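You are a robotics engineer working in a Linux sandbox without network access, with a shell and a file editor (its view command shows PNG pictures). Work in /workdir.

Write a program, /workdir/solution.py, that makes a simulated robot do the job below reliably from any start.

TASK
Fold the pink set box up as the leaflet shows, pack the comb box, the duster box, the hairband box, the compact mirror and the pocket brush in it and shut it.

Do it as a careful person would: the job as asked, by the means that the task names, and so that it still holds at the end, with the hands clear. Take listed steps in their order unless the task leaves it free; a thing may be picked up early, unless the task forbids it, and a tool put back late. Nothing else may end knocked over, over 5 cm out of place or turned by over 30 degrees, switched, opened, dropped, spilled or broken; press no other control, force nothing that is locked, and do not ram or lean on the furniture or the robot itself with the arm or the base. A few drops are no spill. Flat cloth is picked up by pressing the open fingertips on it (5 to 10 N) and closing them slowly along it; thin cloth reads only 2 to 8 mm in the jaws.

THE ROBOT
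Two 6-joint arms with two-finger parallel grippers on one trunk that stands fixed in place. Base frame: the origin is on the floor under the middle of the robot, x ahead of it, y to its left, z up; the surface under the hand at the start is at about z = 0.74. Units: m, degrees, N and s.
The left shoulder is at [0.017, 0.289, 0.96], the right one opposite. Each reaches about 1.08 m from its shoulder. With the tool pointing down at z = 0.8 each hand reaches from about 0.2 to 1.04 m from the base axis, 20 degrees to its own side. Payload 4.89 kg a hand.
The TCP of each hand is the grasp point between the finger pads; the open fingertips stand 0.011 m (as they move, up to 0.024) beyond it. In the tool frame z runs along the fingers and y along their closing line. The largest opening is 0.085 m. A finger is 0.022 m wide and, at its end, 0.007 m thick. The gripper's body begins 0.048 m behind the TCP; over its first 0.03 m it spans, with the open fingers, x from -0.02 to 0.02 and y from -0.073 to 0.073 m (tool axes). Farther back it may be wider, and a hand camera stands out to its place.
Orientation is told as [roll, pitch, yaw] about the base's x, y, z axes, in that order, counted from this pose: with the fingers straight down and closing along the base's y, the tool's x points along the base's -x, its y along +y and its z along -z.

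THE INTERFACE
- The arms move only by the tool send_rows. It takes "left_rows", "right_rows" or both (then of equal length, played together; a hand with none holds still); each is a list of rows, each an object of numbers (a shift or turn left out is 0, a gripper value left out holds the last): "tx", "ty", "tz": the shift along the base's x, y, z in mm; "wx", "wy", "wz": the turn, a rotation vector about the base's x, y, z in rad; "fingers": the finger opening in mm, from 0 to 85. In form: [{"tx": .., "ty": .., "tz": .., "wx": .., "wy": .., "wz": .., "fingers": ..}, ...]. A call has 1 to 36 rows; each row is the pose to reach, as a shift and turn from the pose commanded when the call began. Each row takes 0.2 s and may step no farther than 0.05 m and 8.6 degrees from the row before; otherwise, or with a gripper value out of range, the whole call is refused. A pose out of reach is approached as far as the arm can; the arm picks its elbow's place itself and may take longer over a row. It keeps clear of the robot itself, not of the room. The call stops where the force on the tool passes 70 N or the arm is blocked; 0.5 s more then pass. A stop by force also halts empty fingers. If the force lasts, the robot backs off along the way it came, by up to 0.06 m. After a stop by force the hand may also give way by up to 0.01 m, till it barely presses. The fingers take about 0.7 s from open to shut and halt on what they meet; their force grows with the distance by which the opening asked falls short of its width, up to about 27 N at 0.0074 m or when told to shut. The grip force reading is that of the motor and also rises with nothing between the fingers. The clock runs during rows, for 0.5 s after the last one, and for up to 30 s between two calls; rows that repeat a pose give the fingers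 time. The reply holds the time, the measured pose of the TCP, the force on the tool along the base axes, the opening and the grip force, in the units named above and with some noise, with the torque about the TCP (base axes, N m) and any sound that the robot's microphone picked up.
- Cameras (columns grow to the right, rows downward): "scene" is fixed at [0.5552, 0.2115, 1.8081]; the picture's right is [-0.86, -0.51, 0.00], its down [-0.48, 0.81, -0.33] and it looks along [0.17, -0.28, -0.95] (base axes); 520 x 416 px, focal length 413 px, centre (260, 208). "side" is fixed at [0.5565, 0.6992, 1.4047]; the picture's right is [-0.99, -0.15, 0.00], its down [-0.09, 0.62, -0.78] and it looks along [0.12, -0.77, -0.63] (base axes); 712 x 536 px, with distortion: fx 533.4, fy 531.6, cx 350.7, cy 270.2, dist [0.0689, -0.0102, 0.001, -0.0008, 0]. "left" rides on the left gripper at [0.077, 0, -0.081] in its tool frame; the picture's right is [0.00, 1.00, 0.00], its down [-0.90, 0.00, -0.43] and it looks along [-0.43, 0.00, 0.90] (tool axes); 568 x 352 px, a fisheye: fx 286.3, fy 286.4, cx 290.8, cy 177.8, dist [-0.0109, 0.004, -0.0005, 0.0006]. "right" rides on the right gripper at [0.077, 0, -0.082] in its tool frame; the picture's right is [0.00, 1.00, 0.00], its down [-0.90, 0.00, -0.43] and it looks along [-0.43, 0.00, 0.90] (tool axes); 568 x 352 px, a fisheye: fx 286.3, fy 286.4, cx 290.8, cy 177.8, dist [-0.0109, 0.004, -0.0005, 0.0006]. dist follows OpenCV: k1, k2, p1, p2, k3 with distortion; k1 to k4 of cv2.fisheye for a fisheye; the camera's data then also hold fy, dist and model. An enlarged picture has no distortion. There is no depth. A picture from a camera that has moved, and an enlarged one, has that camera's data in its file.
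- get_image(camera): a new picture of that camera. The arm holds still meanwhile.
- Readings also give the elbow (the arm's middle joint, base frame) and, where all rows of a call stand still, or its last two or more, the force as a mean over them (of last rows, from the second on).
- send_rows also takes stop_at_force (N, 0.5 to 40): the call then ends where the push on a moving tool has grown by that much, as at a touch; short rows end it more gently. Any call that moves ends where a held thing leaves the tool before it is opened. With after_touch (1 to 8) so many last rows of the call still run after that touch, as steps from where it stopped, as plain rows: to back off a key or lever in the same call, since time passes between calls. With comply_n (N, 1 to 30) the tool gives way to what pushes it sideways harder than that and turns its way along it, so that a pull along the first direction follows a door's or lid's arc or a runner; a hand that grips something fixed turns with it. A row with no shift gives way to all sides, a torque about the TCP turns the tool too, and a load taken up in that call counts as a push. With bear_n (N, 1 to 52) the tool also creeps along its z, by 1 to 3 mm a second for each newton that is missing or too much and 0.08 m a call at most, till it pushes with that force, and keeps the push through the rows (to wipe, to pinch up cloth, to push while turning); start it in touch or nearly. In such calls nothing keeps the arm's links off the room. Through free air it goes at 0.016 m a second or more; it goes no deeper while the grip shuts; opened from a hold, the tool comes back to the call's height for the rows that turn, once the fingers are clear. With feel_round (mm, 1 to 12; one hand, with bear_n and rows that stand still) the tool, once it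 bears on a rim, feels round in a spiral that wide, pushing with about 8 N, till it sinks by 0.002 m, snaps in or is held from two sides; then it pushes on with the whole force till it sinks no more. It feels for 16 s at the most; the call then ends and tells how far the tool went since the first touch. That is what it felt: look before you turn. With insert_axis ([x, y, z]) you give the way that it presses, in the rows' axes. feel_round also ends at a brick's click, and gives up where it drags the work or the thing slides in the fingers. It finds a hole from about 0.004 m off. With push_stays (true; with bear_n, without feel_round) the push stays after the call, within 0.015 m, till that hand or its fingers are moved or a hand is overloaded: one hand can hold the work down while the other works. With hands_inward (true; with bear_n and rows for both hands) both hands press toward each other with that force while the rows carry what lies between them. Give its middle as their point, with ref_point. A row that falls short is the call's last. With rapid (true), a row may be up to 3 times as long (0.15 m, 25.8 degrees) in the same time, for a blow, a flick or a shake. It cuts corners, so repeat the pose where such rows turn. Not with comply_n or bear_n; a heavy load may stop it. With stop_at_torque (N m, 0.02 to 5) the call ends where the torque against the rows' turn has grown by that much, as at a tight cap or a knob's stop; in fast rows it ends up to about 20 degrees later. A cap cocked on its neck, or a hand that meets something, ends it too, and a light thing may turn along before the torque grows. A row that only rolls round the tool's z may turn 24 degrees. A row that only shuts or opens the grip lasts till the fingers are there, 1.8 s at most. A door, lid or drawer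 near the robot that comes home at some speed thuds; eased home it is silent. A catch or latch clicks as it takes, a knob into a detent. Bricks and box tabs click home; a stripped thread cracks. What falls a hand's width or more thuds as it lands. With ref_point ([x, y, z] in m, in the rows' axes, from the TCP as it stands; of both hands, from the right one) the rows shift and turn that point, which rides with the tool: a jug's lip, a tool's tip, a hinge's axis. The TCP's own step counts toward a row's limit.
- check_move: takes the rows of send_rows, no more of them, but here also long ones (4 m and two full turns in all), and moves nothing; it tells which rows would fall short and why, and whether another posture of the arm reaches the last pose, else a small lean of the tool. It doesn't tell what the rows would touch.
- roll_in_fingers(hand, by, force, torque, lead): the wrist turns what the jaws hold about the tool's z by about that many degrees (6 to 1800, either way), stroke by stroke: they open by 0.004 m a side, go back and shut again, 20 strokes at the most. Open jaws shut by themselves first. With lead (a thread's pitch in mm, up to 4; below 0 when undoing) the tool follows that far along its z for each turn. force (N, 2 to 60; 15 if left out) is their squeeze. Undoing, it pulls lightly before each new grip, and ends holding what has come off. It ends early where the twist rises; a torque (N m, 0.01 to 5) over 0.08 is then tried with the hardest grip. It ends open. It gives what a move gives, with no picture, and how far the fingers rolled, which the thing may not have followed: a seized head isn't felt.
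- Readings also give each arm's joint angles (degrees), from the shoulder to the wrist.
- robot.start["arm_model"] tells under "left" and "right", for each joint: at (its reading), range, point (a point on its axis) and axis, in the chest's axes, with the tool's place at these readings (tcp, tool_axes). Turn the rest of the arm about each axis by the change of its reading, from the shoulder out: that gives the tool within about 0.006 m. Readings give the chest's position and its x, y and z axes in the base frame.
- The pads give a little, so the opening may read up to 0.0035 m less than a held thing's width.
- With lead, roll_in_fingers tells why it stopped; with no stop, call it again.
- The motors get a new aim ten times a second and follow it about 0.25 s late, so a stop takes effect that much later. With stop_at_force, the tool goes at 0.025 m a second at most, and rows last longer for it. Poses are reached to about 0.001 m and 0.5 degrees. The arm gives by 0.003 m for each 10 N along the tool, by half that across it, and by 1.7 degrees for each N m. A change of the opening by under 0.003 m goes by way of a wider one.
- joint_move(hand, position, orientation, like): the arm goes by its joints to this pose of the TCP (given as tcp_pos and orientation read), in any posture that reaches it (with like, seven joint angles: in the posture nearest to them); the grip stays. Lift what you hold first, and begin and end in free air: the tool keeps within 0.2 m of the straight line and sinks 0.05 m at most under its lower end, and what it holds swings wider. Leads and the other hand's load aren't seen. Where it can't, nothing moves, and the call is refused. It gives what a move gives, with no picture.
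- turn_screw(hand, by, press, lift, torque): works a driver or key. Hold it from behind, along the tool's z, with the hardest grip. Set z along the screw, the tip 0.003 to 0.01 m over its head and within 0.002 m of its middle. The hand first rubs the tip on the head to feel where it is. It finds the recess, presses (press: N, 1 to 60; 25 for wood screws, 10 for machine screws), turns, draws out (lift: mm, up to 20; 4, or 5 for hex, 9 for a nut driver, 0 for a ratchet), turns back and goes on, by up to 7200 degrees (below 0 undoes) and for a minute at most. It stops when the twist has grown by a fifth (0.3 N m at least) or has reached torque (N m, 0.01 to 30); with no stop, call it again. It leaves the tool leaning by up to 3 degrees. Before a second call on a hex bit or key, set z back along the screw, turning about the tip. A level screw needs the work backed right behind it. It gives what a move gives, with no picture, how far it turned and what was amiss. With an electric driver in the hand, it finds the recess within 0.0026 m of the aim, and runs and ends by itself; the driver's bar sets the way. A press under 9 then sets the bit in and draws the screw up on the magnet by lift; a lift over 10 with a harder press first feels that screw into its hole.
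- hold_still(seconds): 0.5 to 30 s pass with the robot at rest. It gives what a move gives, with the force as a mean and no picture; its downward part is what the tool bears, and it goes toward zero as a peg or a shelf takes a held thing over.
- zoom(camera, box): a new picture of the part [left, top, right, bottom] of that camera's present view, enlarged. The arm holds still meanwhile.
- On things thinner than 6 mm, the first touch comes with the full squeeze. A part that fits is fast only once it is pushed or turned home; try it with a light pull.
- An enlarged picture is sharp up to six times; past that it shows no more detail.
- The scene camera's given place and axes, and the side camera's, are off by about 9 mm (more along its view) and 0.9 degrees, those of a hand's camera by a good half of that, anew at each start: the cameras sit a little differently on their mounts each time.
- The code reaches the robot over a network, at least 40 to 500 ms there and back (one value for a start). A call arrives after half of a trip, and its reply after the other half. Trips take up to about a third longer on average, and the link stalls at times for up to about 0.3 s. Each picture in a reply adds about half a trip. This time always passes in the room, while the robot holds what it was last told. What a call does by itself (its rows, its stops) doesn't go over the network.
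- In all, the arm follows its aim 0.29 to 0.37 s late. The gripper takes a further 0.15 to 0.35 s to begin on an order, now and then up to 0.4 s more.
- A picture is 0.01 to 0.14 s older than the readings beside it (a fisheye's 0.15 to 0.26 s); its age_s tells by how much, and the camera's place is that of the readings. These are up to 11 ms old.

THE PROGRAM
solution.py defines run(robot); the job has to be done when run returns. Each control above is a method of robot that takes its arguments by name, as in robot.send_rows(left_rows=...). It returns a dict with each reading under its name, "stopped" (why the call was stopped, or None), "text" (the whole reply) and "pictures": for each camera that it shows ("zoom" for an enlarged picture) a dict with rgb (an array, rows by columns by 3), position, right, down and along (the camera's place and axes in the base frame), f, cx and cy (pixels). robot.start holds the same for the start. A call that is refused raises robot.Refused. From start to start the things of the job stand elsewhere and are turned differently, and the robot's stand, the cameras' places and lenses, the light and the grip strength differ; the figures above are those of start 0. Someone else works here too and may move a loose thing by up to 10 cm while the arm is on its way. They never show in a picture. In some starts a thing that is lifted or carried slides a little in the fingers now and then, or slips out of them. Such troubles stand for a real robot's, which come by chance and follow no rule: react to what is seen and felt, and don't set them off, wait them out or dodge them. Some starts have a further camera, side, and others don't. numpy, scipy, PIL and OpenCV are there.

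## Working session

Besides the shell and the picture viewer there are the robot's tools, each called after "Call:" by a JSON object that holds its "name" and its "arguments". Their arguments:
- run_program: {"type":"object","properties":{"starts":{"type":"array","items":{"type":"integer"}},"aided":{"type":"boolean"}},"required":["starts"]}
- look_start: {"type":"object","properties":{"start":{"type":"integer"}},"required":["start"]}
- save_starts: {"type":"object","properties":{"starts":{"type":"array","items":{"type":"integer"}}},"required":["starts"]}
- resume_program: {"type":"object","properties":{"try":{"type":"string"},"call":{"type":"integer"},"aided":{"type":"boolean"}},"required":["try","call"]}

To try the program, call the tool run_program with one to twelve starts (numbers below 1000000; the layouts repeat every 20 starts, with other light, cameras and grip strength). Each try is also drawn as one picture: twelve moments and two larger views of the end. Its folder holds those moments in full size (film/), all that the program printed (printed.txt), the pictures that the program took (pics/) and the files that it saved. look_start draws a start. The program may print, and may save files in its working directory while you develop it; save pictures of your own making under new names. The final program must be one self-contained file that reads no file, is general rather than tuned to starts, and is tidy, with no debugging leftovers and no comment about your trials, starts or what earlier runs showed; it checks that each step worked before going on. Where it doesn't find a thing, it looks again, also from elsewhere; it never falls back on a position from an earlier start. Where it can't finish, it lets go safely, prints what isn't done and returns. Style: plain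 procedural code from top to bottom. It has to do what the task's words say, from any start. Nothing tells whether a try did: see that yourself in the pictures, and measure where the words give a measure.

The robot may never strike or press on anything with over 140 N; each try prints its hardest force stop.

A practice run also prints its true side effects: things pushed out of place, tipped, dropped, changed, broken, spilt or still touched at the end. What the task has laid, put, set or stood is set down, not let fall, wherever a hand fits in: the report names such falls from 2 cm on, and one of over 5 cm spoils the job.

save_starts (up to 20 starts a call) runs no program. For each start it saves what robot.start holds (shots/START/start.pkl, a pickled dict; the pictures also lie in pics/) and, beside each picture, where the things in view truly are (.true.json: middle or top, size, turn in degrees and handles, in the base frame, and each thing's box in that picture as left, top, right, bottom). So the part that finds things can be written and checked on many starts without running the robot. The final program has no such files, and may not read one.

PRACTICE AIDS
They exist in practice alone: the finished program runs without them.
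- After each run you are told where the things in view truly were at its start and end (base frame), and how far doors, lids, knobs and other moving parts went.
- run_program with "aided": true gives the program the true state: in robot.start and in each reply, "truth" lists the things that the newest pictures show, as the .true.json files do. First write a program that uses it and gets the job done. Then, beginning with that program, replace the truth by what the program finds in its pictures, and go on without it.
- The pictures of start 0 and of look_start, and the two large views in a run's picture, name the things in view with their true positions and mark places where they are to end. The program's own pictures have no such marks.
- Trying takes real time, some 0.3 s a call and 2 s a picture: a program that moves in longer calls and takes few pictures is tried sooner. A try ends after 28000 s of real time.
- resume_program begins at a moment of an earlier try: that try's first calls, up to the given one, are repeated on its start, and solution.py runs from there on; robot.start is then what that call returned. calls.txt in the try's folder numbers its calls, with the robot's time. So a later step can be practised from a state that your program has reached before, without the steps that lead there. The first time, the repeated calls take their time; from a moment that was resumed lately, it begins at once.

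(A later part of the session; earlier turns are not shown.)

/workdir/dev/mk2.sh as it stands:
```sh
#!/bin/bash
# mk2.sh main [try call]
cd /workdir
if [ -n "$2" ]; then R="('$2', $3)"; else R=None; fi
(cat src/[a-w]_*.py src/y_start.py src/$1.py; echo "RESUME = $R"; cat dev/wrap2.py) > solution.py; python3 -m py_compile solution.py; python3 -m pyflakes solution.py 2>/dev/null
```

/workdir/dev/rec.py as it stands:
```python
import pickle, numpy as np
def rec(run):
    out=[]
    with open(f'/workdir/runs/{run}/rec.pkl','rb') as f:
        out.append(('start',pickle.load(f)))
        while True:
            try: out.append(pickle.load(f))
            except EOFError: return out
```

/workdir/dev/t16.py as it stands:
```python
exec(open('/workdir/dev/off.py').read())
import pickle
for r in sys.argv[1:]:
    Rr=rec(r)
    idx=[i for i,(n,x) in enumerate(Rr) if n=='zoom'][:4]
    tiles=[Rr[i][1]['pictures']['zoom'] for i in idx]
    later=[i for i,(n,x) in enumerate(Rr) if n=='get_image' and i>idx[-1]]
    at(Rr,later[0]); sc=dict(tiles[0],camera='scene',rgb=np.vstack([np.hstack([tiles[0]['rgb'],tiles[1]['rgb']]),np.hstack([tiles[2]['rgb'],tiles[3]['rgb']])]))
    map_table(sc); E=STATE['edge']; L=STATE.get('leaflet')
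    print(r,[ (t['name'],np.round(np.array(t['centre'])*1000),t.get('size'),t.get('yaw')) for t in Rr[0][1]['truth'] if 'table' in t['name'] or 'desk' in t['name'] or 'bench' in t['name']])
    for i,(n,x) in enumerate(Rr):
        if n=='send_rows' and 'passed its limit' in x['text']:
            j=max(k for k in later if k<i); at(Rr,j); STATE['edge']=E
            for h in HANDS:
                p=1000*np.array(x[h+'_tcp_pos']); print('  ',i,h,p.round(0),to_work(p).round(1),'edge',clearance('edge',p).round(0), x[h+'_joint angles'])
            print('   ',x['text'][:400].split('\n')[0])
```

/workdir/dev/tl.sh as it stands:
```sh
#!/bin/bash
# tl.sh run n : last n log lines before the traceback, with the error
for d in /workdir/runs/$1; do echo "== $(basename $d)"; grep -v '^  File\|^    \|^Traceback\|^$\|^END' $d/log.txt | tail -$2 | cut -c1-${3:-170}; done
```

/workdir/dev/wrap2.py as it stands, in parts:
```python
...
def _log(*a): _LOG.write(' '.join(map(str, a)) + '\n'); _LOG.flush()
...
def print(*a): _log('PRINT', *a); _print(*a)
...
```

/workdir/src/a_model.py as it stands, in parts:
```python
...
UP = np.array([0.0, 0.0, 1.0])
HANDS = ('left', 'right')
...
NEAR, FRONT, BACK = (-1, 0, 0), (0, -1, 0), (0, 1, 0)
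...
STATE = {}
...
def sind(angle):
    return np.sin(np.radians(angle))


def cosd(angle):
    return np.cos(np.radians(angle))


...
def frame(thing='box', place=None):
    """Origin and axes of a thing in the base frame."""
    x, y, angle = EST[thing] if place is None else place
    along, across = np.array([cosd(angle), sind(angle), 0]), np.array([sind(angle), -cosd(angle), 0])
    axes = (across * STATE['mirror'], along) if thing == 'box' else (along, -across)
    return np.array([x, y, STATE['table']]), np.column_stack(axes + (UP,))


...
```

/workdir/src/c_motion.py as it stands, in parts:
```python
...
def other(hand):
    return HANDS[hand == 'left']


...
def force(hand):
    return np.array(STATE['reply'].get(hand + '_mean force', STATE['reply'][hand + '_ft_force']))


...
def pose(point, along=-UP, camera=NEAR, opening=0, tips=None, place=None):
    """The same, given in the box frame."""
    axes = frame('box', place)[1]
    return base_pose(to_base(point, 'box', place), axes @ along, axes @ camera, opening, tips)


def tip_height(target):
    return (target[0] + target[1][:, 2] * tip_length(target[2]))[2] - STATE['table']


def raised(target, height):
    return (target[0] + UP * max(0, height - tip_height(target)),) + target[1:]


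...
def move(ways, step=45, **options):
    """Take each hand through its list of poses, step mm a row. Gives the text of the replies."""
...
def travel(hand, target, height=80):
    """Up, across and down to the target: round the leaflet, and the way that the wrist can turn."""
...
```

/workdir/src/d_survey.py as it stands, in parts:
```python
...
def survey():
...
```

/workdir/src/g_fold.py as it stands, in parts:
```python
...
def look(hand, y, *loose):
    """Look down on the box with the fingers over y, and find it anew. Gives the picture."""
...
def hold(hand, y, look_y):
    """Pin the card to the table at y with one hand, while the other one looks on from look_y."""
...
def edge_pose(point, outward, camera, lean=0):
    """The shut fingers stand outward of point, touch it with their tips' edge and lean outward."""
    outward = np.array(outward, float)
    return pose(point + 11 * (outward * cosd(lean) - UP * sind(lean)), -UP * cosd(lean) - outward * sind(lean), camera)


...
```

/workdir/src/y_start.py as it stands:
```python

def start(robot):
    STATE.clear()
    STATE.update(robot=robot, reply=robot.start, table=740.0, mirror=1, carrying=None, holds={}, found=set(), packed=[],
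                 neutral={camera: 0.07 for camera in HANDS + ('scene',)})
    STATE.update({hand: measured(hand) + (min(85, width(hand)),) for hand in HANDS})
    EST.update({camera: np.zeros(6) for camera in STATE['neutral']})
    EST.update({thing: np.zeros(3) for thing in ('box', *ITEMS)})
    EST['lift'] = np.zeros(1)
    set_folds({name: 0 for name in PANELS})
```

```bash
cd /workdir; python3 dev/t16.py 035_start1 035_start13 035_start17 035_start19 035_start2 035_start7 2>&1 | cut -c1-170; ls runs/036_start27 runs/036_start27/film; python3 - <<'E'
import sys; sys.path.insert(0,'dev')
from rec import rec
for r,i in (('036_start27',134),('036_start39',140),('036_start33',41)):
    R=rec(r)
    for k in (i-1,i):
        print(r,k,R[k][1]['text'].split('truth')[0][:1100].replace('\n',' | '))
E
```

```text
035_start1 []
035_start13 []
   41 left [517. 176. 764.] [-170.1  -60.3   23.7] edge 72.0 [13.0, 27.0, 0.0, 121.0, 147.9, 90.0, -12.1]
   41 right [611. -23. 767.] [-0.2 79.7 27.2] edge 166.0 [21.5, 39.4, 0.0, 100.1, 147.8, 81.9, -42.7]
    time_s: 95.8
035_start17 []
035_start19 []
035_start2 []
035_start7 []
runs/036_start27:
calls.txt
film
film.png
log.txt
pics
printed.txt
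rec.pkl
solution.py

runs/036_start27/film:
00_0s.png
01_18s.png
02_42s.png
03_61s.png
04_81s.png
05_100s.png
06_139s.png
07_168s.png
08_206s.png
09_246s.png
10_291s.png
11_334s.png
036_start27 133 time_s: 332.0 | left_tcp_pos: [0.648, -0.1767, 0.7671] | left_orientation: [-0.1, -11.3, -74.3] | left_ft_force: [-3.8, 0.6, 15.0] | left_moment: [0.1, 0.11, 0.01] | left_width: 0.0005 | left_gripper_force: 14.3 | left_joint angles: [34.0, 56.3, 0.0, 65.5, 130.4, 82.6, -39.7] | left_elbow: [0.3482, 0.216, 1.1939] | right_tcp_pos: [0.519, -0.3331, 0.7638] | right_orientation: [0.2, -0.1, 15.2] | right_ft_force: [-1.0, 0.1, 7.0] | right_moment: [-0.03, 0.09, 0.03] | right_width: 0.0 | right_gripper_force: 20.6 | right_joint angles: [-6.1, 22.7, 0.0, 129.4, 152.1, 89.8, -21.3] | right_elbow: [0.2271, -0.4309, 1.3516] | right joints allow a turn about the tool's z of: [190.0, -150.0] | chest position: [-0.0003, 0.0002, 0.96] | chest axes: [[1.0, 0.0, 0.0005], [0.0, 1.0, -0.0002], [-0.0005, 0.0002, 1.0]]
036_start27 134 time_s: 334.2 | left_tcp_pos: [0.6483, -0.1766, 0.7675] | left_orientation: [-0.1, -11.2, -74.3] | left_ft_force: [0.6, 0.6, 2.4] | left_mean force: [-3.02, 0.39, 14.84] | left_moment: [0.04, -0.01, -0.02] | left_width: 0.0005 | left_gripper_force: 15.3 | left_joint angles: [34.0, 56.3, 0.0, 65.4, 130.2, 82.7, -39.7] | left_elbow: [0.3482, 0.216, 1.1939] | right_tcp_pos: [0.5257, -0.3307, 0.7638] | right_orientation: [0.3, 0.2, 15.3] | right_ft_force: [-2.9, -0.7, 3.9] | right_mean force: [-9.66, -2.32, 14.06] | right_moment: [-0.03, 0.04, -0.01] | right_width: 0.0 | right_gripper_force: 15.3 | right_joint angles: [-5.7, 23.3, 0.0, 128.0, 151.0, 89.8, -20.9] | right_elbow: [0.2281, -0.4279, 1.3487] | right joints allow a turn about the tool's z of: [190.0, -150.0] |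 chest position: [0.0, 0.0001, 0.96] | chest axes: [[1.0, 0.0, 0.0002], [0.0, 1.0, -0.0001], [-0.0002, 0.0001, 1.0]] | stops so far: 1, the hardest at 70 N | stopped in row 8 (right hand): the force on the tool passed its limit at 70 N (the readings are from after the stop); the commanded pose is now the measured one
036_start39 139 time_s: 317.2 | left_tcp_pos: [0.5888, -0.1496, 0.7667] | left_orientation: [0.3, -11.4, -98.1] | left_ft_force: [-2.8, 0.9, 16.8] | left_moment: [0.11, 0.06, 0.02] | left_width: 0.0001 | left_gripper_force: 18.4 | left_joint angles: [34.0, 49.9, 0.0, 77.8, 133.0, 79.9, -63.6] | left_elbow: [0.325, 0.2302, 1.2359] | right_tcp_pos: [0.4104, -0.2379, 0.7639] | right_orientation: [0.0, -0.2, -8.3] | right_ft_force: [-3.1, -0.6, 6.5] | right_moment: [0.01, 0.13, -0.04] | right_width: 0.0003 | right_gripper_force: 23.2 | right_joint angles: [7.6, 16.5, 0.0, 140.9, 157.6, 90.0, 15.9] | right_elbow: [0.1745, -0.3957, 1.3679] | right joints allow a turn about the tool's z of: [160.0, -190.0] | chest position: [-0.0006, 0.0001, 0.96] | chest axes: [[1.0, 0.0, 0.0005], [0.0, 1.0, -0.0001], [-0.0005, 0.0001, 1.0]]
036_start39 140 time_s: 318.6 | left_tcp_pos: [0.5886, -0.1492, 0.7679] | left_orientation: [0.3, -11.4, -98.1] | left_ft_force: [0.6, 1.3, 1.1] | left_moment: [-0.13, 0.08, 0.0] | left_width: 0.0001 | left_gripper_force: 21.0 | left_joint angles: [34.0, 49.7, 0.0, 77.8, 132.9, 79.9, -63.6] | left_elbow: [0.3246, 0.2349, 1.2377] | right_tcp_pos: [0.4148, -0.238, 0.7679] | right_orientation: [0.0, -0.3, -8.3] | right_ft_force: [5.3, 0.9, 2.5] | right_moment: [-0.08, 0.33, -0.01] | right_width: 0.0003 | right_gripper_force: 23.2 | right_joint angles: [7.6, 16.1, 0.0, 140.3, 156.6, 90.1, 15.9] | right_elbow: [0.1754, -0.3999, 1.3702] | right joints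 allow a turn about the tool's z of: [160.0, -190.0] | chest position: [-0.0003, 0.0, 0.96] | chest axes: [[1.0, 0.0, 0.0003], [0.0, 1.0, 0.0], [-0.0003, 0.0, 1.0]] | stops so far: 1, the hardest at 70 N | stopped in row 5 (right hand): the force on the tool passed its limit at 70 N (the readings are from after the stop); the commanded pose is now the measured one
036_start33 40 time_s: 86.5 | left_tcp_pos: [0.5108, 0.177, 0.7638] | left_orientation: [0.2, 0.0, -25.2] | left_ft_force: [-1.6, 0.6, 7.8] | left_moment: [0.0, 0.04, 0.02] | left_width: 0.0 | left_gripper_force: 26.4 | left_joint angles: [13.3, 26.6, 0.0, 122.0, 148.6, 90.2, -12.0] | left_elbow: [0.245, 0.369, 1.3395] | right_tcp_pos: [0.6137, -0.0171, 0.7668] | right_orientation: [0.1, -11.4, 64.8] | right_ft_force: [-3.7, 1.1, 17.1] | right_moment: [-0.12, 0.15, -0.02] | right_width: 0.0 | right_gripper_force: 27.1 | right_joint angles: [21.9, 40.1, 0.0, 98.9, 147.3, 82.2, -42.3] | right_elbow: [0.3123, -0.31, 1.2863] | left joints allow a turn about the tool's z of: [160.0, -180.0] | chest position: [-0.0004, -0.0, 0.9599] | chest axes: [[1.0, 0.0, 0.0006], [0.0, 1.0, 0.0], [-0.0006, 0.0, 1.0]]
036_start33 41 time_s: 88.3 | left_tcp_pos: [0.5171, 0.1752, 0.7639] | left_orientation: [0.2, 0.0, -25.3] | left_ft_force: [2.1, -0.9, 2.7] | left_moment: [-0.03, -0.01, 0.02] | left_width: 0.0 | left_gripper_force: 27.0 | left_joint angles: [13.3, 27.1, 0.0, 121.0, 148.1, 90.1, -12.0] | left_elbow: [0.2498, 0.3721, 1.337] | right_tcp_pos: [0.6138, -0.0171, 0.7673] | right_orientation: [0.2, -11.3, 64.8] | right_ft_force: [-0.2, -0.5, 2.7] | right_moment: [-0.02, 0.0, 0.01] | right_width: 0.0 | right_gripper_force: 27.1 | right_joint angles: [22.0, 40.0, 0.0, 98.8, 147.0, 82.2, -42.3] | right_elbow: [0.3092, -0.3111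, 1.288] | left joints allow a turn about the tool's z of: [160.0, -180.0] | chest position: [0.0001, -0.0, 0.9599] | chest axes: [[1.0, -0.0001, 0.0001], [0.0001, 1.0, 0.0], [-0.0001, 0.0, 1.0]] | stops so far: 1, the hardest at 70 N | stopped in row 6 (left hand): the force on the tool passed its limit at 70 N (the readings are from after the stop); the commanded pose is now the measured one
```

```bash
cd /workdir; sed -n '48,84p' runs/036_start33/log.txt | sed 's/stops so far: 1, the hardest at 70 N//' | cut -c1-140; dev/tl.sh '035_start*' 4 200; grep -h 'catch_edge' runs/03[56]_start*/log.txt | wc -l
```

```text
[36] park t=71.8 
[37] look t=76.2 
[38] look pic left 
   > box True sup=0.98 [ 645.   50. -115.] err=(-0.1,1.0,0.19)
[39] hold t=82.1 B(-3,4,17) 
[40] catch_edge t=86.5 F(-2,0,8) B(-4,1,17) 
[41] catch_edge t=88.3 F(2,-0,3) B(0,1,3)  stopped in row 6 (left hand): the force on the tool passed its limit at 70 N (the readings 
PRINT fold_wall: stopped in row 6 (left hand): the force on the tool passed its limit at 70 N (the readings are from after the stop); the co
[42] park t=93.1  
[43] take_scene pic scene 
[44] take_scene pic scene 
[45] take_scene pic scene 
[46] take_scene pic scene 
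   > box True sup=0.98 [ 645.   50. -115.] err=(0.2,1.0,-0.20)
   > search comb box sup=0.98 [ 604. -419.  -58.] err=(0.9,-0.5,0.4)
   > search duster box sup=0.93 [ 877. -411.   15.] err=(0.7,-1.1,-0.1)
   > search hairband box sup=0.98 [ 781. -341.   -4.] err=(0.1,-1.2,-0.4)
   > search compact mirror sup=0.98 [549. 295. 169.] err=(1.0,0.2,0.0)
   > search pocket brush sup=0.93 [931. 341. 264.] err=(-0.6,-1.6,-1.3)
[47] look t=99.4  
[48] look pic left 
   > box True sup=0.97 [ 645.   50. -115.] err=(-0.1,0.9,0.18)
[49] hold t=105.3 B(-6,6,22)  
[50] catch_edge t=109.7 F(-3,-0,7) B(-5,6,21)  
[51] catch_edge t=112.1 F(-7,0,10) B(-5,5,21)  
[52] overfold t=115.8 F(-9,-1,8) B(-1,4,21)  Nfe=-24 Ns=149 Nbe=-24
[53] overfold t=122.5 F(-6,-1,5) B(-1,4,21)  Nfe=-31 Ns=151 Nbe=-31
[54] overfold t=124.2 B(-1,4,23)  Nfe=-13 Ns=89 Nbe=-13
[55] look t=128.2 B(-1,3,22)  
[56] look pic left 
   > box True sup=0.97 [ 647.   50. -116.] err=(-0.2,1.0,0.15)
   > seen near wall 90.0
   > box True sup=0.95 [ 647.   49. -116.] err=(-0.0,1.0,0.19) near wall=87 near front ear=-12 near back ear=-12
[57] park t=133.4  
[58] look t=135.3  
[59] look pic left 
   > box True sup=0.96 [ 647.   50. -116.] err=(-0.2,1.1,0.10)
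== 035_start0
[232] look pic right 
   > search box sup=0.00 [696.   4. -89.] err=(3.4,-1.8,0.20)
   > box sup=0.00 [696.   4. -89.] err=(3.4,-1.8,0.20) far wall=93 near wall=84 far wing=93 near wing=91 flap=90
<run_path>.Failed: the box is not where it was
== 035_start1
[38] look pic left 
   > search box sup=0.15 [1112. -114.   14.] err=(-214.9,462.1,106.84)
   > box sup=0.15 [1112. -114.   14.] err=(-214.9,462.1,106.84) 
<run_path>.Failed: the box is not where it was
== 035_start13
[39] hold t=89.4 B(-6,4,18) 
[40] catch_edge t=93.9 B(-6,4,18) 
[41] catch_edge t=95.8 F(0,0,3) B(-0,-0,3) stops so far: 1, the hardest at 70 N stopped in row 6 (left hand): the force on the tool passed its limit at 70 N (the readings 
<run_path>.Failed: stopped in row 6 (left hand): the force on the tool passed its limit at 70 N (the readings are from after the stop); the commanded pose is now the measured one
== 035_start17
[81] look pic right 
   > search box sup=0.19 [ 701. -339.   99.] err=(8.0,-201.3,-4.62)
   > box sup=0.19 [ 701. -339.   99.] err=(8.0,-201.3,-4.62) near wall=87
<run_path>.Failed: the box is not where it was
== 035_start19
[131] look pic right 
   > search box sup=0.11 [ 567. -219.  261.] err=(-6.7,215.9,-0.71)
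   > box sup=0.11 [ 567. -219.  261.] err=(-6.7,215.9,-0.71) far wall=89 near wall=88 far wing=92
<run_path>.Failed: the box is not where it was
== 035_start2
[59] look pic left 
   > search box sup=0.17 [545. -54.  81.] err=(0.5,3.9,179.87)
   > box sup=0.17 [545. -54.  81.] err=(0.5,3.9,179.87) near wall=90
<run_path>.Failed: the box is not where it was
== 035_start7
[77] look pic left 
   > search box sup=0.36 [582.  38. 107.] err=(1.0,80.0,-179.74)
   > box sup=0.36 [582.  38. 107.] err=(1.0,80.0,-179.74) far wall=91 near wall=89
<run_path>.Failed: the box is not where it was
== 035_start9
[247] look pic left 
   > search box sup=0.27 [ 708.  180. -101.] err=(3.6,-71.4,-0.44)
   > box sup=0.27 [ 708.  180. -101.] err=(3.6,-71.4,-0.44) far wall=93 near wall=85 far wing=93 near wing=92 flap=90
<run_path>.Failed: the box is not where it was
130
```

```bash
cd /workdir; python3 - <<'E'
from PIL import Image
a=Image.open('runs/036_start27/film/11_334s.png'); print(a.size); a.save('dev/a.png')
E
```

```text
(640, 400)
```

View /workdir/dev/a.png

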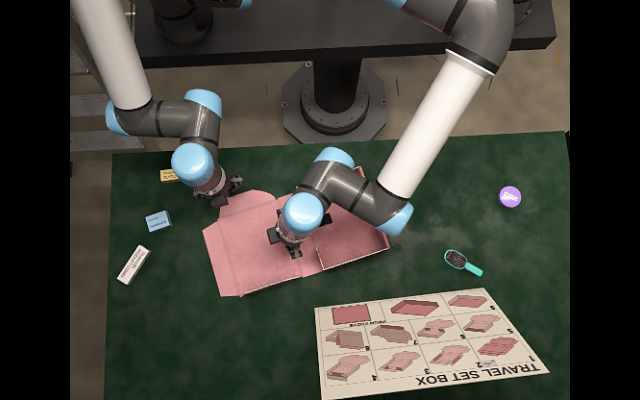

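```bash
cd /workdir; cat > src/x_catch.py <<'E'


def run(robot):
    start(robot)
    survey()
    side, hand = 'near', STATE['front']
    s, end = -1, -1
    out = np.array([-1.0, 0, 0])
    def at(v, radius, lift):
        p = np.array([-106 - radius, -60, lift], float)
        if v == 'A': return edge_pose(p, out, NEAR)
        if v == 'B': return pose(p + out * 11.5, -UP, (-cosd(5), -sind(5), 0))
        if v == 'C': return pose(p + out * 6.5, -UP, FRONT)
        if v == 'D': return edge_pose(p + UP * 1.5, out, NEAR, 4)
    res = {}
    for k in range(56):
        v = 'ABCD'[(k // 2) % 4]
        try:
            if k % 8 == 0 and other(hand) in STATE['holds']:
                look(hand, -90)
            hold(other(hand), 70, -90)
            L = 52.3
            way = [at(v, L + 6, lift) for lift in (8, 1, 1, -2.5)]
            move({hand: (travel(hand, at(v, L + 6, 40)) if tip_height(STATE[hand]) > 30 else []) + [at(v, L + 6, 8)] + way})
            move({hand: [at(v, L - 4, -3)] * 3}, step=2)
            f = frame()[1].T @ force(hand)
            res.setdefault(v, []).append(f'{-f[0]:.0f}/{f[2]:.0f}')
            move({hand: [at(v, L + 6, -1), at(v, L + 6, 10)]})
        except Failed as e:
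            res.setdefault(v, []).append('SPIKE' if '70 N' in str(e) or 'limit' in str(e) else 'X')
            STATE['holds'].clear()
            move({h: [raised(STATE[h], 50)] for h in HANDS})
    for v in res: _log('RES', v, *res[v])
E
dev/mk2.sh x_catch
```

```text
(no output)
```

Call:
{"name": "run_program", "arguments": {"starts": [13,33,53,19,7,1], "aided": true}}

```text
start 13: the program ran to its end; ended at 478 s after 211 calls; force stops 3, the hardest at 70 N; side effects: none; picture: runs/037_start13/film.png
truly, at the start (base frame, m): pink set box middle [0.645, 0.051, 0.741], turned 155.0 degrees; comb box middle [0.604, -0.418, 0.748], turned -58.0 degrees; pink set box inside top [0.645, 0.05, 0.742], turned 155.0 degrees; duster box middle [0.776, -0.229, 0.753], turned 15.0 degrees; hairband box middle [0.781, -0.34, 0.751], turned -4.0 degrees; compact mirror middle [0.55, 0.295, 0.748], turned -37.0 degrees; pocket brush middle [0.932, 0.34, 0.752], turned -95.0 degrees; pink set box right front ear middle [0.574, 0.208, 0.741], turned to -0.0 degrees (shut 90.0, open 0.0); pink set box right side middle [0.526, 0.107, 0.741], turned to 0.0 degrees (shut 90.0, open 0.0); pink set box lid flap middle [0.508, -0.239, 0.741], turned to 0.0 degrees (shut 90.0, open 0.0); pink set box left lid wing middle [0.662, -0.202, 0.741], turned to 0.0 degrees (shut 90.0, open 0.0); pink set box lid middle [0.552, -0.146, 0.741], turned to 0.0 degrees (shut 90.0, open 0.0); pink set box front wall middle [0.693, 0.151, 0.741], turned to -0.0 degrees (shut 90.0, open 0.0); pink set box right back ear middle [0.479, 0.008, 0.741], turned to 0.0 degrees (shut 90.0, open 0.0); pink set box wall top middle [0.705, 0.176, 0.741], turned to -0.0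 degrees (shut 90.0, open 0.0); pink set box inner wall middle [0.717, 0.202, 0.741], turned to -0.0 degrees (shut 90.0, open 0.0)
truly, at the end (base frame, m): pink set box middle [0.652, 0.05, 0.741], turned 154.0 degrees; comb box middle [0.604, -0.418, 0.748], turned -58.0 degrees; pink set box inside top [0.651, 0.049, 0.742], turned 154.0 degrees; duster box middle [0.776, -0.229, 0.753], turned 15.0 degrees; hairband box middle [0.781, -0.34, 0.751], turned -4.0 degrees; compact mirror middle [0.55, 0.295, 0.748], turned -37.0 degrees; pocket brush middle [0.932, 0.34, 0.752], turned -95.0 degrees; pink set box back wall middle [0.602, -0.049, 0.741], turned to 0.1 degrees (shut 90.0, open 0.0); pink set box right front ear middle [0.583, 0.209, 0.741], turned to -0.0 degrees (shut 90.0, open 0.0); pink set box right side middle [0.533, 0.109, 0.741], turned to 0.9 degrees (shut 90.0, open 0.0); pink set box left back ear middle [0.721, -0.107, 0.741], turned to 0.3 degrees (shut 90.0, open 0.0); pink set box right back ear middle [0.485, 0.011, 0.742], turned to 0.4 degrees (shut 90.0, open 0.0); pink set box lid middle [0.555, -0.145, 0.741], turned to -0.1 degrees (shut 90.0, open 0.0); pink set box left side middle [0.77, -0.008, 0.741], turned to 0.2 degrees (shut 90.0, open 0.0); pink set box front wall middle [0.701, 0.15, 0.741], turned to 0.0 degrees (shut 90.0, open 0.0); pink set box left lid wing middle [0.663, -0.203, 0.741], turned to -0.0 degrees (shut 90.0, open 0.0)
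truly, parts that move: pink set box right front ear turns from 90 (shut) to 0 (open) degrees: -0 at the start, -0 to -0 on the way, -0 at the end; pink set box right side turns from 90 (shut) to 0 (open) degrees: 0 at the start, 0 to 0.9 on the way, 0.9 at the end; pink set box lid flap turns from 90 (shut) to 0 (open) degrees: 0 at the start, 0 to 0 on the way, 0 at the end; pink set box left lid wing turns from 90 (shut) to 0 (open) degrees: 0 at the start, 0 to 0 on the way, -0 at the end; pink set box lid turns from 90 (shut) to 0 (open) degrees: 0 at the start, -0.2 to 0 on the way, -0.1 at the end; pink set box front wall turns from 90 (shut) to 0 (open) degrees: -0 at the start, -0 to -0 on the way, 0 at the end; pink set box right back ear turns from 90 (shut) to 0 (open) degrees: 0 at the start, 0 to 0.4 on the way, 0.4 at the end; pink set box wall top turns from 90 (shut) to 0 (open) degrees: -0 at the start, -0 to -0 on the way, -0 at the end

start 33: the program ran to its end; ended at 471 s after 221 calls; force stops 6, the hardest at 70 N; side effects: travel box is still touched; picture: runs/037_start33/film.png
truly, at the start (base frame, m): pink set box middle [0.645, 0.051, 0.741], turned 155.0 degrees; comb box middle [0.604, -0.418, 0.748], turned -58.0 degrees; pink set box inside top [0.645, 0.05, 0.742], turned 155.0 degrees; duster box middle [0.776, -0.229, 0.753], turned 15.0 degrees; hairband box middle [0.781, -0.34, 0.751], turned -4.0 degrees; compact mirror middle [0.55, 0.295, 0.748], turned -37.0 degrees; pocket brush middle [0.932, 0.34, 0.752], turned -95.0 degrees; pink set box left lid wing middle [0.662, -0.202, 0.741], turned to 0.0 degrees (shut 90.0, open 0.0); pink set box lid flap middle [0.508, -0.239, 0.741], turned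 to 0.0 degrees (shut 90.0, open 0.0); pink set box inner wall middle [0.717, 0.202, 0.741], turned to -0.0 degrees (shut 90.0, open 0.0); pink set box wall top middle [0.705, 0.176, 0.741], turned to -0.0 degrees (shut 90.0, open 0.0); pink set box lid middle [0.552, -0.146, 0.741], turned to 0.0 degrees (shut 90.0, open 0.0); pink set box left back ear middle [0.717, -0.105, 0.741], turned to 0.0 degrees (shut 90.0, open 0.0); pink set box front wall middle [0.693, 0.151, 0.741], turned to -0.0 degrees (shut 90.0, open 0.0); pink set box right front ear middle [0.574, 0.208, 0.741], turned to -0.0 degrees (shut 90.0, open 0.0); pink set box back wall middle [0.598, -0.049, 0.741], turned to -0.0 degrees (shut 90.0, open 0.0)
truly, at the end (base frame, m): pink set box middle [0.651, 0.052, 0.741], turned 154.0 degrees; comb box middle [0.604, -0.418, 0.748], turned -58.0 degrees; pink set box inside top [0.651, 0.051, 0.742], turned 154.0 degrees; duster box middle [0.776, -0.229, 0.753], turned 15.0 degrees; hairband box middle [0.781, -0.34, 0.751], turned -4.0 degrees; compact mirror middle [0.55, 0.295, 0.748], turned -37.0 degrees; pocket brush middle [0.932, 0.34, 0.752], turned -95.0 degrees; pink set box back wall middle [0.603, -0.048, 0.741], turned to 0.2 degrees (shut 90.0, open 0.0); pink set box right front ear middle [0.581, 0.21, 0.741], turned to -0.0 degrees (shut 90.0, open 0.0); pink set box right side middle [0.532, 0.109, 0.741], turned to 0.3 degrees (shut 90.0, open 0.0); pink set box right back ear middle [0.485, 0.01, 0.741], turned to 0.4 degrees (shut 90.0, open 0.0); pink set box left back ear middle [0.722, -0.104, 0.741], turned to 0.4 degrees (shut 90.0, open 0.0); pink set box lid middle [0.556, -0.144, 0.741], turned to -0.1 degrees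 (shut 90.0, open 0.0); pink set box left side middle [0.77, -0.005, 0.741], turned to 0.2 degrees (shut 90.0, open 0.0); pink set box front wall middle [0.699, 0.152, 0.741], turned to 0.0 degrees (shut 90.0, open 0.0); pink set box right lid wing middle [0.444, -0.094, 0.741], turned to -0.0 degrees (shut 90.0, open 0.0)
truly, parts that move: pink set box left lid wing turns from 90 (shut) to 0 (open) degrees: 0 at the start, 0 to 0 on the way, -0 at the end; pink set box lid flap turns from 90 (shut) to 0 (open) degrees: 0 at the start, 0 to 0 on the way, 0 at the end; pink set box inner wall turns from 90 (shut) to 0 (open) degrees: -0 at the start, -0 to -0 on the way, -0 at the end; pink set box wall top turns from 90 (shut) to 0 (open) degrees: -0 at the start, -0 to -0 on the way, -0 at the end; pink set box lid turns from 90 (shut) to 0 (open) degrees: 0 at the start, -0.1 to 0 on the way, -0.1 at the end; pink set box left back ear turns from 90 (shut) to 0 (open) degrees: 0 at the start, 0 to 0.4 on the way, 0.4 at the end; pink set box front wall turns from 90 (shut) to 0 (open) degrees: -0 at the start, -0 to -0 on the way, 0 at the end; pink set box right front ear turns from 90 (shut) to 0 (open) degrees: -0 at the start, -0 to -0 on the way, -0 at the end

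start 53: the program ran to its end; ended at 433 s after 206 calls; force stops 1, the hardest at 70 N; side effects: travel box is still touched; picture: runs/037_start53/film.png
truly, at the start (base frame, m): pink set box middle [0.645, 0.051, 0.741], turned 155.0 degrees; comb box middle [0.604, -0.418, 0.748], turned -58.0 degrees; pink set box inside top [0.645, 0.05, 0.742], turned 155.0 degrees; duster box middle [0.776, -0.229, 0.753], turned 15.0 degrees; hairband box middle [0.781, -0.34, 0.751], turned -4.0 degrees; compact mirror middle [0.55, 0.295, 0.748], turned -37.0 degrees; pocket brush middle [0.932, 0.34, 0.752], turned -95.0 degrees; pink set box right side middle [0.526, 0.107, 0.741], turned to 0.0 degrees (shut 90.0, open 0.0); pink set box right front ear middle [0.574, 0.208, 0.741], turned to -0.0 degrees (shut 90.0, open 0.0); pink set box left lid wing middle [0.662, -0.202, 0.741], turned to 0.0 degrees (shut 90.0, open 0.0); pink set box front wall middle [0.693, 0.151, 0.741], turned to -0.0 degrees (shut 90.0, open 0.0); pink set box right back ear middle [0.479, 0.008, 0.741], turned to 0.0 degrees (shut 90.0, open 0.0); pink set box wall top middle [0.705, 0.176, 0.741], turned to -0.0 degrees (shut 90.0, open 0.0); pink set box lid flap middle [0.508, -0.239, 0.741], turned to 0.0 degrees (shut 90.0, open 0.0); pink set box inner wall middle [0.717, 0.202, 0.741], turned to -0.0 degrees (shut 90.0, open 0.0); pink set box lid middle [0.552, -0.146, 0.741], turned to 0.0 degrees (shut 90.0, open 0.0)
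truly, at the end (base frame, m): pink set box middle [0.65, 0.049, 0.741], turned 154.0 degrees; comb box middle [0.604, -0.418, 0.748], turned -58.0 degrees; pink set box inside top [0.649, 0.048, 0.742], turned 154.0 degrees; duster box middle [0.776, -0.229, 0.753], turned 15.0 degrees; hairband box middle [0.781, -0.34, 0.751], turned -4.0 degrees; compact mirror middle [0.55, 0.295, 0.748], turned -37.0 degrees; pocket brush middle [0.932, 0.34, 0.752], turned -95.0 degrees; pink set box back wall middle [0.6, -0.05, 0.741], turned to 0.2 degrees (shut 90.0, open 0.0); pink set box right front ear middle [0.581, 0.208, 0.741], turned to -0.0 degrees (shut 90.0, open 0.0); pink set box right side middle [0.531, 0.108, 0.741], turned to 0.5 degrees (shut 90.0, open 0.0); pink set box left back ear middle [0.719, -0.108, 0.741], turned to 0.3 degrees (shut 90.0, open 0.0); pink set box right back ear middle [0.483, 0.009, 0.741], turned to 0.3 degrees (shut 90.0, open 0.0); pink set box lid middle [0.553, -0.146, 0.741], turned to -0.1 degrees (shut 90.0, open 0.0); pink set box left side middle [0.768, -0.01, 0.741], turned to 0.2 degrees (shut 90.0, open 0.0); pink set box front wall middle [0.699, 0.148, 0.741], turned to 0.0 degrees (shut 90.0, open 0.0); pink set box left lid wing middle [0.661, -0.204, 0.741], turned to -0.0 degrees (shut 90.0, open 0.0)
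truly, parts that move: pink set box right side turns from 90 (shut) to 0 (open) degrees: 0 at the start, 0 to 1 on the way, 0.5 at the end; pink set box right front ear turns from 90 (shut) to 0 (open) degrees: -0 at the start, -0 to -0 on the way, -0 at the end; pink set box left lid wing turns from 90 (shut) to 0 (open) degrees: 0 at the start, 0 to 0 on the way, -0 at the end; pink set box front wall turns from 90 (shut) to 0 (open) degrees: -0 at the start, -0 to -0 on the way, 0 at the end; pink set box right back ear turns from 90 (shut) to 0 (open) degrees: 0 at the start, 0 to 0.3 on the way, 0.3 at the end; pink set box wall top turns from 90 (shut) to 0 (open) degrees: -0 at the start, -0 to -0 on the way, -0 at the end; pink set box lid flap turns from 90 (shut) to 0 (open) degrees: 0 at the start, 0 to 0 on the way, 0 at the end; pink set box inner wall turns from 90 (shut) to 0 (open) degrees: -0 at the start, -0 to -0 on the way, -0 at the end

start 19: the program ran to its end; ended at 489 s after 220 calls; force stops 6, the hardest at 70 N; side effects: travel box is still touched; picture: runs/037_start19/film.png
truly, at the start (base frame, m): pink set box middle [0.637, -0.007, 0.741], turned 161.0 degrees; comb box middle [0.483, -0.323, 0.75], turned 76.0 degrees; pink set box inside top [0.637, -0.008, 0.742], turned 161.0 degrees; duster box middle [0.861, -0.296, 0.753], turned -124.0 degrees; hairband box middle [0.686, -0.383, 0.751], turned 170.0 degrees; compact mirror middle [0.614, 0.354, 0.748], turned -129.0 degrees; pocket brush middle [0.834, 0.357, 0.752], turned 129.0 degrees; pink set box inner wall middle [0.691, 0.151, 0.741], turned to -0.0 degrees (shut 90.0, open 0.0); pink set box lid middle [0.567, -0.213, 0.741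], turned to -0.0 degrees (shut 90.0, open 0.0); pink set box wall top middle [0.682, 0.125, 0.741], turned to -0.0 degrees (shut 90.0, open 0.0); pink set box left lid wing middle [0.682, -0.256, 0.741], turned to 0.0 degrees (shut 90.0, open 0.0); pink set box lid flap middle [0.534, -0.311, 0.741], turned to -0.0 degrees (shut 90.0, open 0.0); pink set box front wall middle [0.673, 0.098, 0.741], turned to -0.0 degrees (shut 90.0, open 0.0); pink set box right front ear middle [0.549, 0.141, 0.741], turned to -0.0 degrees (shut 90.0, open 0.0); pink set box back wall middle [0.602, -0.112, 0.741], turned to -0.0 degrees (shut 90.0, open 0.0); pink set box left back ear middle [0.726, -0.154, 0.741], turned to 0.0 degrees (shut 90.0, open 0.0)
truly, at the end (base frame, m): pink set box middle [0.646, -0.009, 0.741], turned 160.0 degrees; comb box middle [0.487, -0.325, 0.75], turned 72.0 degrees; pink set box inside top [0.645, -0.01, 0.742], turned 160.0 degrees; duster box middle [0.861, -0.296, 0.753], turned -124.0 degrees; hairband box middle [0.686, -0.383, 0.751], turned 170.0 degrees; compact mirror middle [0.614, 0.354, 0.748], turned -129.0 degrees; pocket brush middle [0.834, 0.357, 0.752], turned 129.0 degrees; pink set box back wall middle [0.609, -0.113, 0.741], turned to 0.1 degrees (shut 90.0, open 0.0); pink set box right front ear middle [0.559, 0.14, 0.741], turned to 0.1 degrees (shut 90.0, open 0.0); pink set box right side middle [0.521, 0.035, 0.741], turned to 0.5 degrees (shut 90.0, open 0.0); pink set box right back ear middle [0.485, -0.069, 0.741], turned to 0.5 degrees (shut 90.0, open 0.0); pink set box left back ear middle [0.733, -0.157, 0.741], turned to 0.4 degrees (shut 90.0, open 0.0); pink set box lid middle [0.573, -0.214, 0.741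], turned to -0.1 degrees (shut 90.0, open 0.0); pink set box left side middle [0.77, -0.053, 0.741], turned to 0.2 degrees (shut 90.0, open 0.0); pink set box front wall middle [0.683, 0.095, 0.741], turned to 0.1 degrees (shut 90.0, open 0.0); pink set box right lid wing middle [0.455, -0.177, 0.741], turned to 0.0 degrees (shut 90.0, open 0.0)
truly, parts that move: pink set box inner wall turns from 90 (shut) to 0 (open) degrees: -0 at the start, -0 to -0 on the way, -0 at the end; pink set box lid turns from 90 (shut) to 0 (open) degrees: -0 at the start, -0.1 to -0 on the way, -0.1 at the end; pink set box wall top turns from 90 (shut) to 0 (open) degrees: -0 at the start, -0 to -0 on the way, -0 at the end; pink set box left lid wing turns from 90 (shut) to 0 (open) degrees: 0 at the start, 0 to 0 on the way, -0 at the end; pink set box lid flap turns from 90 (shut) to 0 (open) degrees: -0 at the start, -0 to -0 on the way, -0 at the end; pink set box front wall turns from 90 (shut) to 0 (open) degrees: -0 at the start, -0 to 0.1 on the way, 0.1 at the end; pink set box right front ear turns from 90 (shut) to 0 (open) degrees: -0 at the start, -0 to 0.2 on the way, 0.1 at the end; pink set box back wall turns from 90 (shut) to 0 (open) degrees: -0 at the start, -0 to 0.1 on the way, 0.1 at the end

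start 7: the program ran to its end; ended at 466 s after 205 calls; force stops 0; side effects: travel box is still touched; picture: runs/037_start7/film.png
truly, at the start (base frame, m): pink set box middle [0.619, -0.036, 0.741], turned -159.0 degrees; comb box middle [0.695, -0.559, 0.748], turned -33.0 degrees; pink set box inside top [0.62, -0.038, 0.742], turned -159.0 degrees; duster box middle [0.482, -0.358, 0.753], turned 95.0 degrees; hairband box middle [0.6, -0.359, 0.752], turned 107.0 degrees; compact mirror middle [0.573, 0.395, 0.748], turned -120.0 degrees; pocket brush middle [0.735, 0.258, 0.752], turned -124.0 degrees; pink set box right lid wing middle [0.585, -0.287, 0.741], turned to -0.0 degrees (shut 90.0, open 0.0); pink set box lid flap middle [0.736, -0.335, 0.741], turned to 0.0 degrees (shut 90.0, open 0.0); pink set box lid middle [0.698, -0.239, 0.741], turned to -0.0 degrees (shut 90.0, open 0.0); pink set box left front ear middle [0.702, 0.115, 0.741], turned to -0.0 degrees (shut 90.0, open 0.0); pink set box wall top middle [0.569, 0.093, 0.741], turned to -0.0 degrees (shut 90.0, open 0.0); pink set box front wall middle [0.579, 0.067, 0.741], turned to -0.0 degrees (shut 90.0, open 0.0); pink set box inner wall middle [0.559, 0.119, 0.741], turned to -0.0 degrees (shut 90.0, open 0.0); pink set box right back ear middle [0.537, -0.187, 0.741], turned to 0.0 degrees (shut 90.0, open 0.0); pink set box left side middle [0.742, 0.012, 0.741], turned to -0.0 degrees (shut 90.0, open 0.0)
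truly, at the end (base frame, m): pink set box middle [0.624, -0.036, 0.741], turned -160.0 degrees; comb box middle [0.695, -0.559, 0.748], turned -33.0 degrees; pink set box inside top [0.624, -0.037, 0.742], turned -160.0 degrees; duster box middle [0.482, -0.358, 0.753], turned 95.0 degrees; hairband box middle [0.6, -0.359, 0.752], turned 107.0 degrees; compact mirror middle [0.573, 0.395, 0.748], turned -120.0 degrees; pocket brush middle [0.735, 0.258, 0.752], turned -124.0 degrees; pink set box back wall middle [0.662, -0.14, 0.741], turned to 0.1 degrees (shut 90.0, open 0.0); pink set box right front ear middle [0.462, 0.023, 0.741], turned to -0.0 degrees (shut 90.0, open 0.0); pink set box right side middle [0.5, -0.082, 0.741], turned to 0.4 degrees (shut 90.0, open 0.0); pink set box right back ear middle [0.539, -0.185, 0.741], turned to 0.2 degrees (shut 90.0, open 0.0); pink set box left back ear middle [0.786, -0.093, 0.741], turned to 0.2 degrees (shut 90.0, open 0.0); pink set box lid middle [0.7, -0.24, 0.741], turned to -0.1 degrees (shut 90.0, open 0.0); pink set box left side middle [0.748, 0.01, 0.741], turned to 0.2 degrees (shut 90.0, open 0.0); pink set box front wall middle [0.586, 0.068, 0.741], turned to 0.0 degrees (shut 90.0, open 0.0); pink set box right lid wing middle [0.585, -0.286, 0.741], turned to -0.0 degrees (shut 90.0, open 0.0)
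truly, parts that move: pink set box right lid wing turns from 90 (shut) to 0 (open) degrees: -0 at the start, -0 to -0 on the way, -0 at the end; pink set box lid flap turns from 90 (shut) to 0 (open) degrees: 0 at the start, 0 to 0 on the way, 0 at the end; pink set box lid turns from 90 (shut) to 0 (open) degrees: -0 at the start, -0.1 to -0 on the way, -0.1 at the end; pink set box left front ear turns from 90 (shut) to 0 (open) degrees: -0 at the start, -0 to -0 on the way, 0 at the end; pink set box wall top turns from 90 (shut) to 0 (open) degrees: -0 at the start, -0 to -0 on the way, -0 at the end; pink set box front wall turns from 90 (shut) to 0 (open) degrees: -0 at the start, -0 to -0 on the way, 0 at the end; pink set box inner wall turns from 90 (shut) to 0 (open) degrees: -0 at the start, -0 to -0 on the way, -0 at the end; pink set box right back ear turns from 90 (shut) to 0 (open) degrees: 0 at the start, 0 to 0.2 on the way, 0.2 at the end

start 1: the program ran to its end; ended at 424 s after 205 calls; force stops 0; side effects: travel box is still touched; picture: runs/037_start1/film.png
truly, at the start (base frame, m): pink set box middle [0.612, -0.014, 0.741], turned 177.0 degrees; comb box middle [0.514, -0.47, 0.748], turned -163.0 degrees; pink set box inside top [0.612, -0.016, 0.742], turned 177.0 degrees; duster box middle [0.833, -0.181, 0.753], turned 12.0 degrees; hairband box middle [0.549, -0.372, 0.752], turned 141.0 degrees; compact mirror middle [0.539, 0.407, 0.748], turned 50.0 degrees; pocket brush middle [0.712, 0.349, 0.752], turned -75.0 degrees; pink set box right front ear middle [0.486, 0.104, 0.741], turned to -0.0 degrees (shut 90.0, open 0.0); pink set box inner wall middle [0.621, 0.152, 0.741], turned to -0.0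 degrees (shut 90.0, open 0.0); pink set box wall top middle [0.62, 0.125, 0.741], turned to -0.0 degrees (shut 90.0, open 0.0); pink set box front wall middle [0.618, 0.096, 0.741], turned to -0.0 degrees (shut 90.0, open 0.0); pink set box right lid wing middle [0.476, -0.228, 0.741], turned to 0.0 degrees (shut 90.0, open 0.0); pink set box lid middle [0.599, -0.232, 0.741], turned to -0.0 degrees (shut 90.0, open 0.0); pink set box right back ear middle [0.474, -0.117, 0.741], turned to 0.0 degrees (shut 90.0, open 0.0); pink set box back wall middle [0.605, -0.125, 0.741], turned to -0.0 degrees (shut 90.0, open 0.0); pink set box right side middle [0.48, -0.007, 0.741], turned to 0.0 degrees (shut 90.0, open 0.0)
truly, at the end (base frame, m): pink set box middle [0.615, -0.014, 0.741], turned 176.0 degrees; comb box middle [0.514, -0.47, 0.748], turned -163.0 degrees; pink set box inside top [0.615, -0.016, 0.742], turned 176.0 degrees; duster box middle [0.833, -0.181, 0.753], turned 12.0 degrees; hairband box middle [0.548, -0.373, 0.752], turned 142.0 degrees; compact mirror middle [0.539, 0.407, 0.748], turned 50.0 degrees; pocket brush middle [0.712, 0.349, 0.752], turned -75.0 degrees; pink set box back wall middle [0.607, -0.125, 0.741], turned to 0.1 degrees (shut 90.0, open 0.0); pink set box right front ear middle [0.491, 0.106, 0.741], turned to -0.0 degrees (shut 90.0, open 0.0); pink set box right side middle [0.483, -0.005, 0.741], turned to 1.0 degrees (shut 90.0, open 0.0); pink set box right back ear middle [0.476, -0.115, 0.741], turned to 0.2 degrees (shut 90.0, open 0.0); pink set box left back ear middle [0.739, -0.133, 0.741], turned to 0.3 degrees (shut 90.0, open 0.0); pink set box lid middle [0.6, -0.232, 0.741], turned to -0.1 degrees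 (shut 90.0, open 0.0); pink set box left side middle [0.747, -0.024, 0.741], turned to 0.2 degrees (shut 90.0, open 0.0); pink set box front wall middle [0.623, 0.096, 0.741], turned to 0.0 degrees (shut 90.0, open 0.0); pink set box right lid wing middle [0.477, -0.227, 0.741], turned to 0.0 degrees (shut 90.0, open 0.0)
truly, parts that move: pink set box right front ear turns from 90 (shut) to 0 (open) degrees: -0 at the start, -0 to -0 on the way, -0 at the end; pink set box inner wall turns from 90 (shut) to 0 (open) degrees: -0 at the start, -0 to -0 on the way, -0 at the end; pink set box wall top turns from 90 (shut) to 0 (open) degrees: -0 at the start, -0 to -0 on the way, -0 at the end; pink set box front wall turns from 90 (shut) to 0 (open) degrees: -0 at the start, -0 to -0 on the way, 0 at the end; pink set box right lid wing turns from 90 (shut) to 0 (open) degrees: 0 at the start, 0 to 0 on the way, 0 at the end; pink set box lid turns from 90 (shut) to 0 (open) degrees: -0 at the start, -0.1 to -0 on the way, -0.1 at the end; pink set box right back ear turns from 90 (shut) to 0 (open) degrees: 0 at the start, 0 to 0.2 on the way, 0.2 at the end; pink set box back wall turns from 90 (shut) to 0 (open) degrees: -0 at the start, -0 to 0.1 on the way, 0.1 at the end
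```

```bash
cd /workdir; for d in runs/037_start*; do echo $d; grep RES $d/log.txt; done
```

```text
runs/037_start1
RES A 8/11 8/10 10/11 9/11 10/11 10/10 12/11 10/11 12/11 10/11 13/11 12/12 12/12 13/12
RES B 8/8 8/8 9/10 9/10 9/10 8/11 10/11 9/10 10/10 10/11 10/11 12/12 10/11 11/11
RES C 5/7 7/10 10/10 9/10 10/11 8/10 9/11 9/10 9/11 10/11 10/10 10/10 9/11 9/10
RES D 8/9 6/7 8/10 8/10 8/10 7/10 9/8 10/9 9/10 8/10 9/10 8/10 9/10 9/10
runs/037_start13
RES A 8/8 7/7 8/5 9/8 15/14 12/14 12/14 12/11 SPIKE 11/11 17/12 15/11 16/11 17/9
RES B 9/8 6/7 9/10 9/10 11/13 11/13 10/10 11/11 10/10 11/10 13/11 12/11 14/11 13/11
RES C 5/6 6/7 7/8 8/6 10/10 12/11 11/12 9/10 9/10 6/9 11/10 12/10 11/10 11/11
RES D 6/6 5/6 9/8 9/10 11/10 9/13 7/10 9/10 SPIKE 15/12 13/14 12/11 13/11 SPIKE
runs/037_start19
RES A 14/12 12/13 10/10 8/10 12/8 12/9 14/11 13/11 11/10 11/10 12/11 12/11 13/11 12/10
RES B 12/11 13/12 7/7 8/10 12/11 10/8 11/11 10/11 10/10 9/10 11/10 11/10 10/7 9/7
RES C SPIKE 10/8 6/9 7/9 10/9 9/7 7/9 10/10 8/9 8/9 9/10 10/10 8/7 7/9
RES D SPIKE SPIKE 8/10 SPIKE 12/11 9/10 SPIKE 8/8 8/10 10/11 9/9 SPIKE 9/10 8/10
runs/037_start33
RES A 10/11 11/11 SPIKE 11/11 10/8 7/7 SPIKE 10/12 12/11 11/11 14/9 14/9 12/7 11/7
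RES B SPIKE 10/10 8/10 9/10 SPIKE SPIKE 9/10 9/10 9/10 10/10 11/8 13/8 9/5 11/8
RES C 11/11 7/10 8/10 6/9 9/10 10/10 8/9 7/9 8/7 10/10 8/9 10/10 8/7 6/7
RES D 7/10 SPIKE 8/10 7/9 10/12 8/10 8/10 9/10 9/10 7/7 10/8 12/9 10/8 10/8
runs/037_start53
RES A 14/12 14/12 12/11 13/11 13/12 11/11 16/12 13/11 13/8 16/12 14/11 13/11 15/11 15/11
RES B 10/11 10/10 11/11 11/11 12/11 10/10 14/11 13/11 14/11 12/8 13/11 13/11 16/11 17/12
RES C 10/10 11/13 10/10 9/7 13/11 10/10 12/10 11/7 10/7 9/9 11/10 13/10 9/7 12/11
RES D 10/11 10/13 9/8 10/11 11/11 SPIKE 12/8 12/9 12/9 13/11 10/10 12/11 13/11 12/8
runs/037_start7
RES A 14/10 12/9 13/10 12/10 13/10 13/10 15/10 12/9 12/10 12/10 14/10 14/10 14/10 10/7
RES B 11/11 11/11 11/10 9/9 11/7 11/9 12/9 11/9 12/7 11/10 12/9 12/10 11/10 13/9
RES C 8/9 9/9 9/9 9/9 8/8 9/8 9/8 11/9 8/7 9/6 8/6 11/6 11/8 11/9
RES D 9/8 11/9 11/9 10/9 12/9 10/8 11/7 11/9 11/7 11/7 11/7 11/7 13/9 11/8
```

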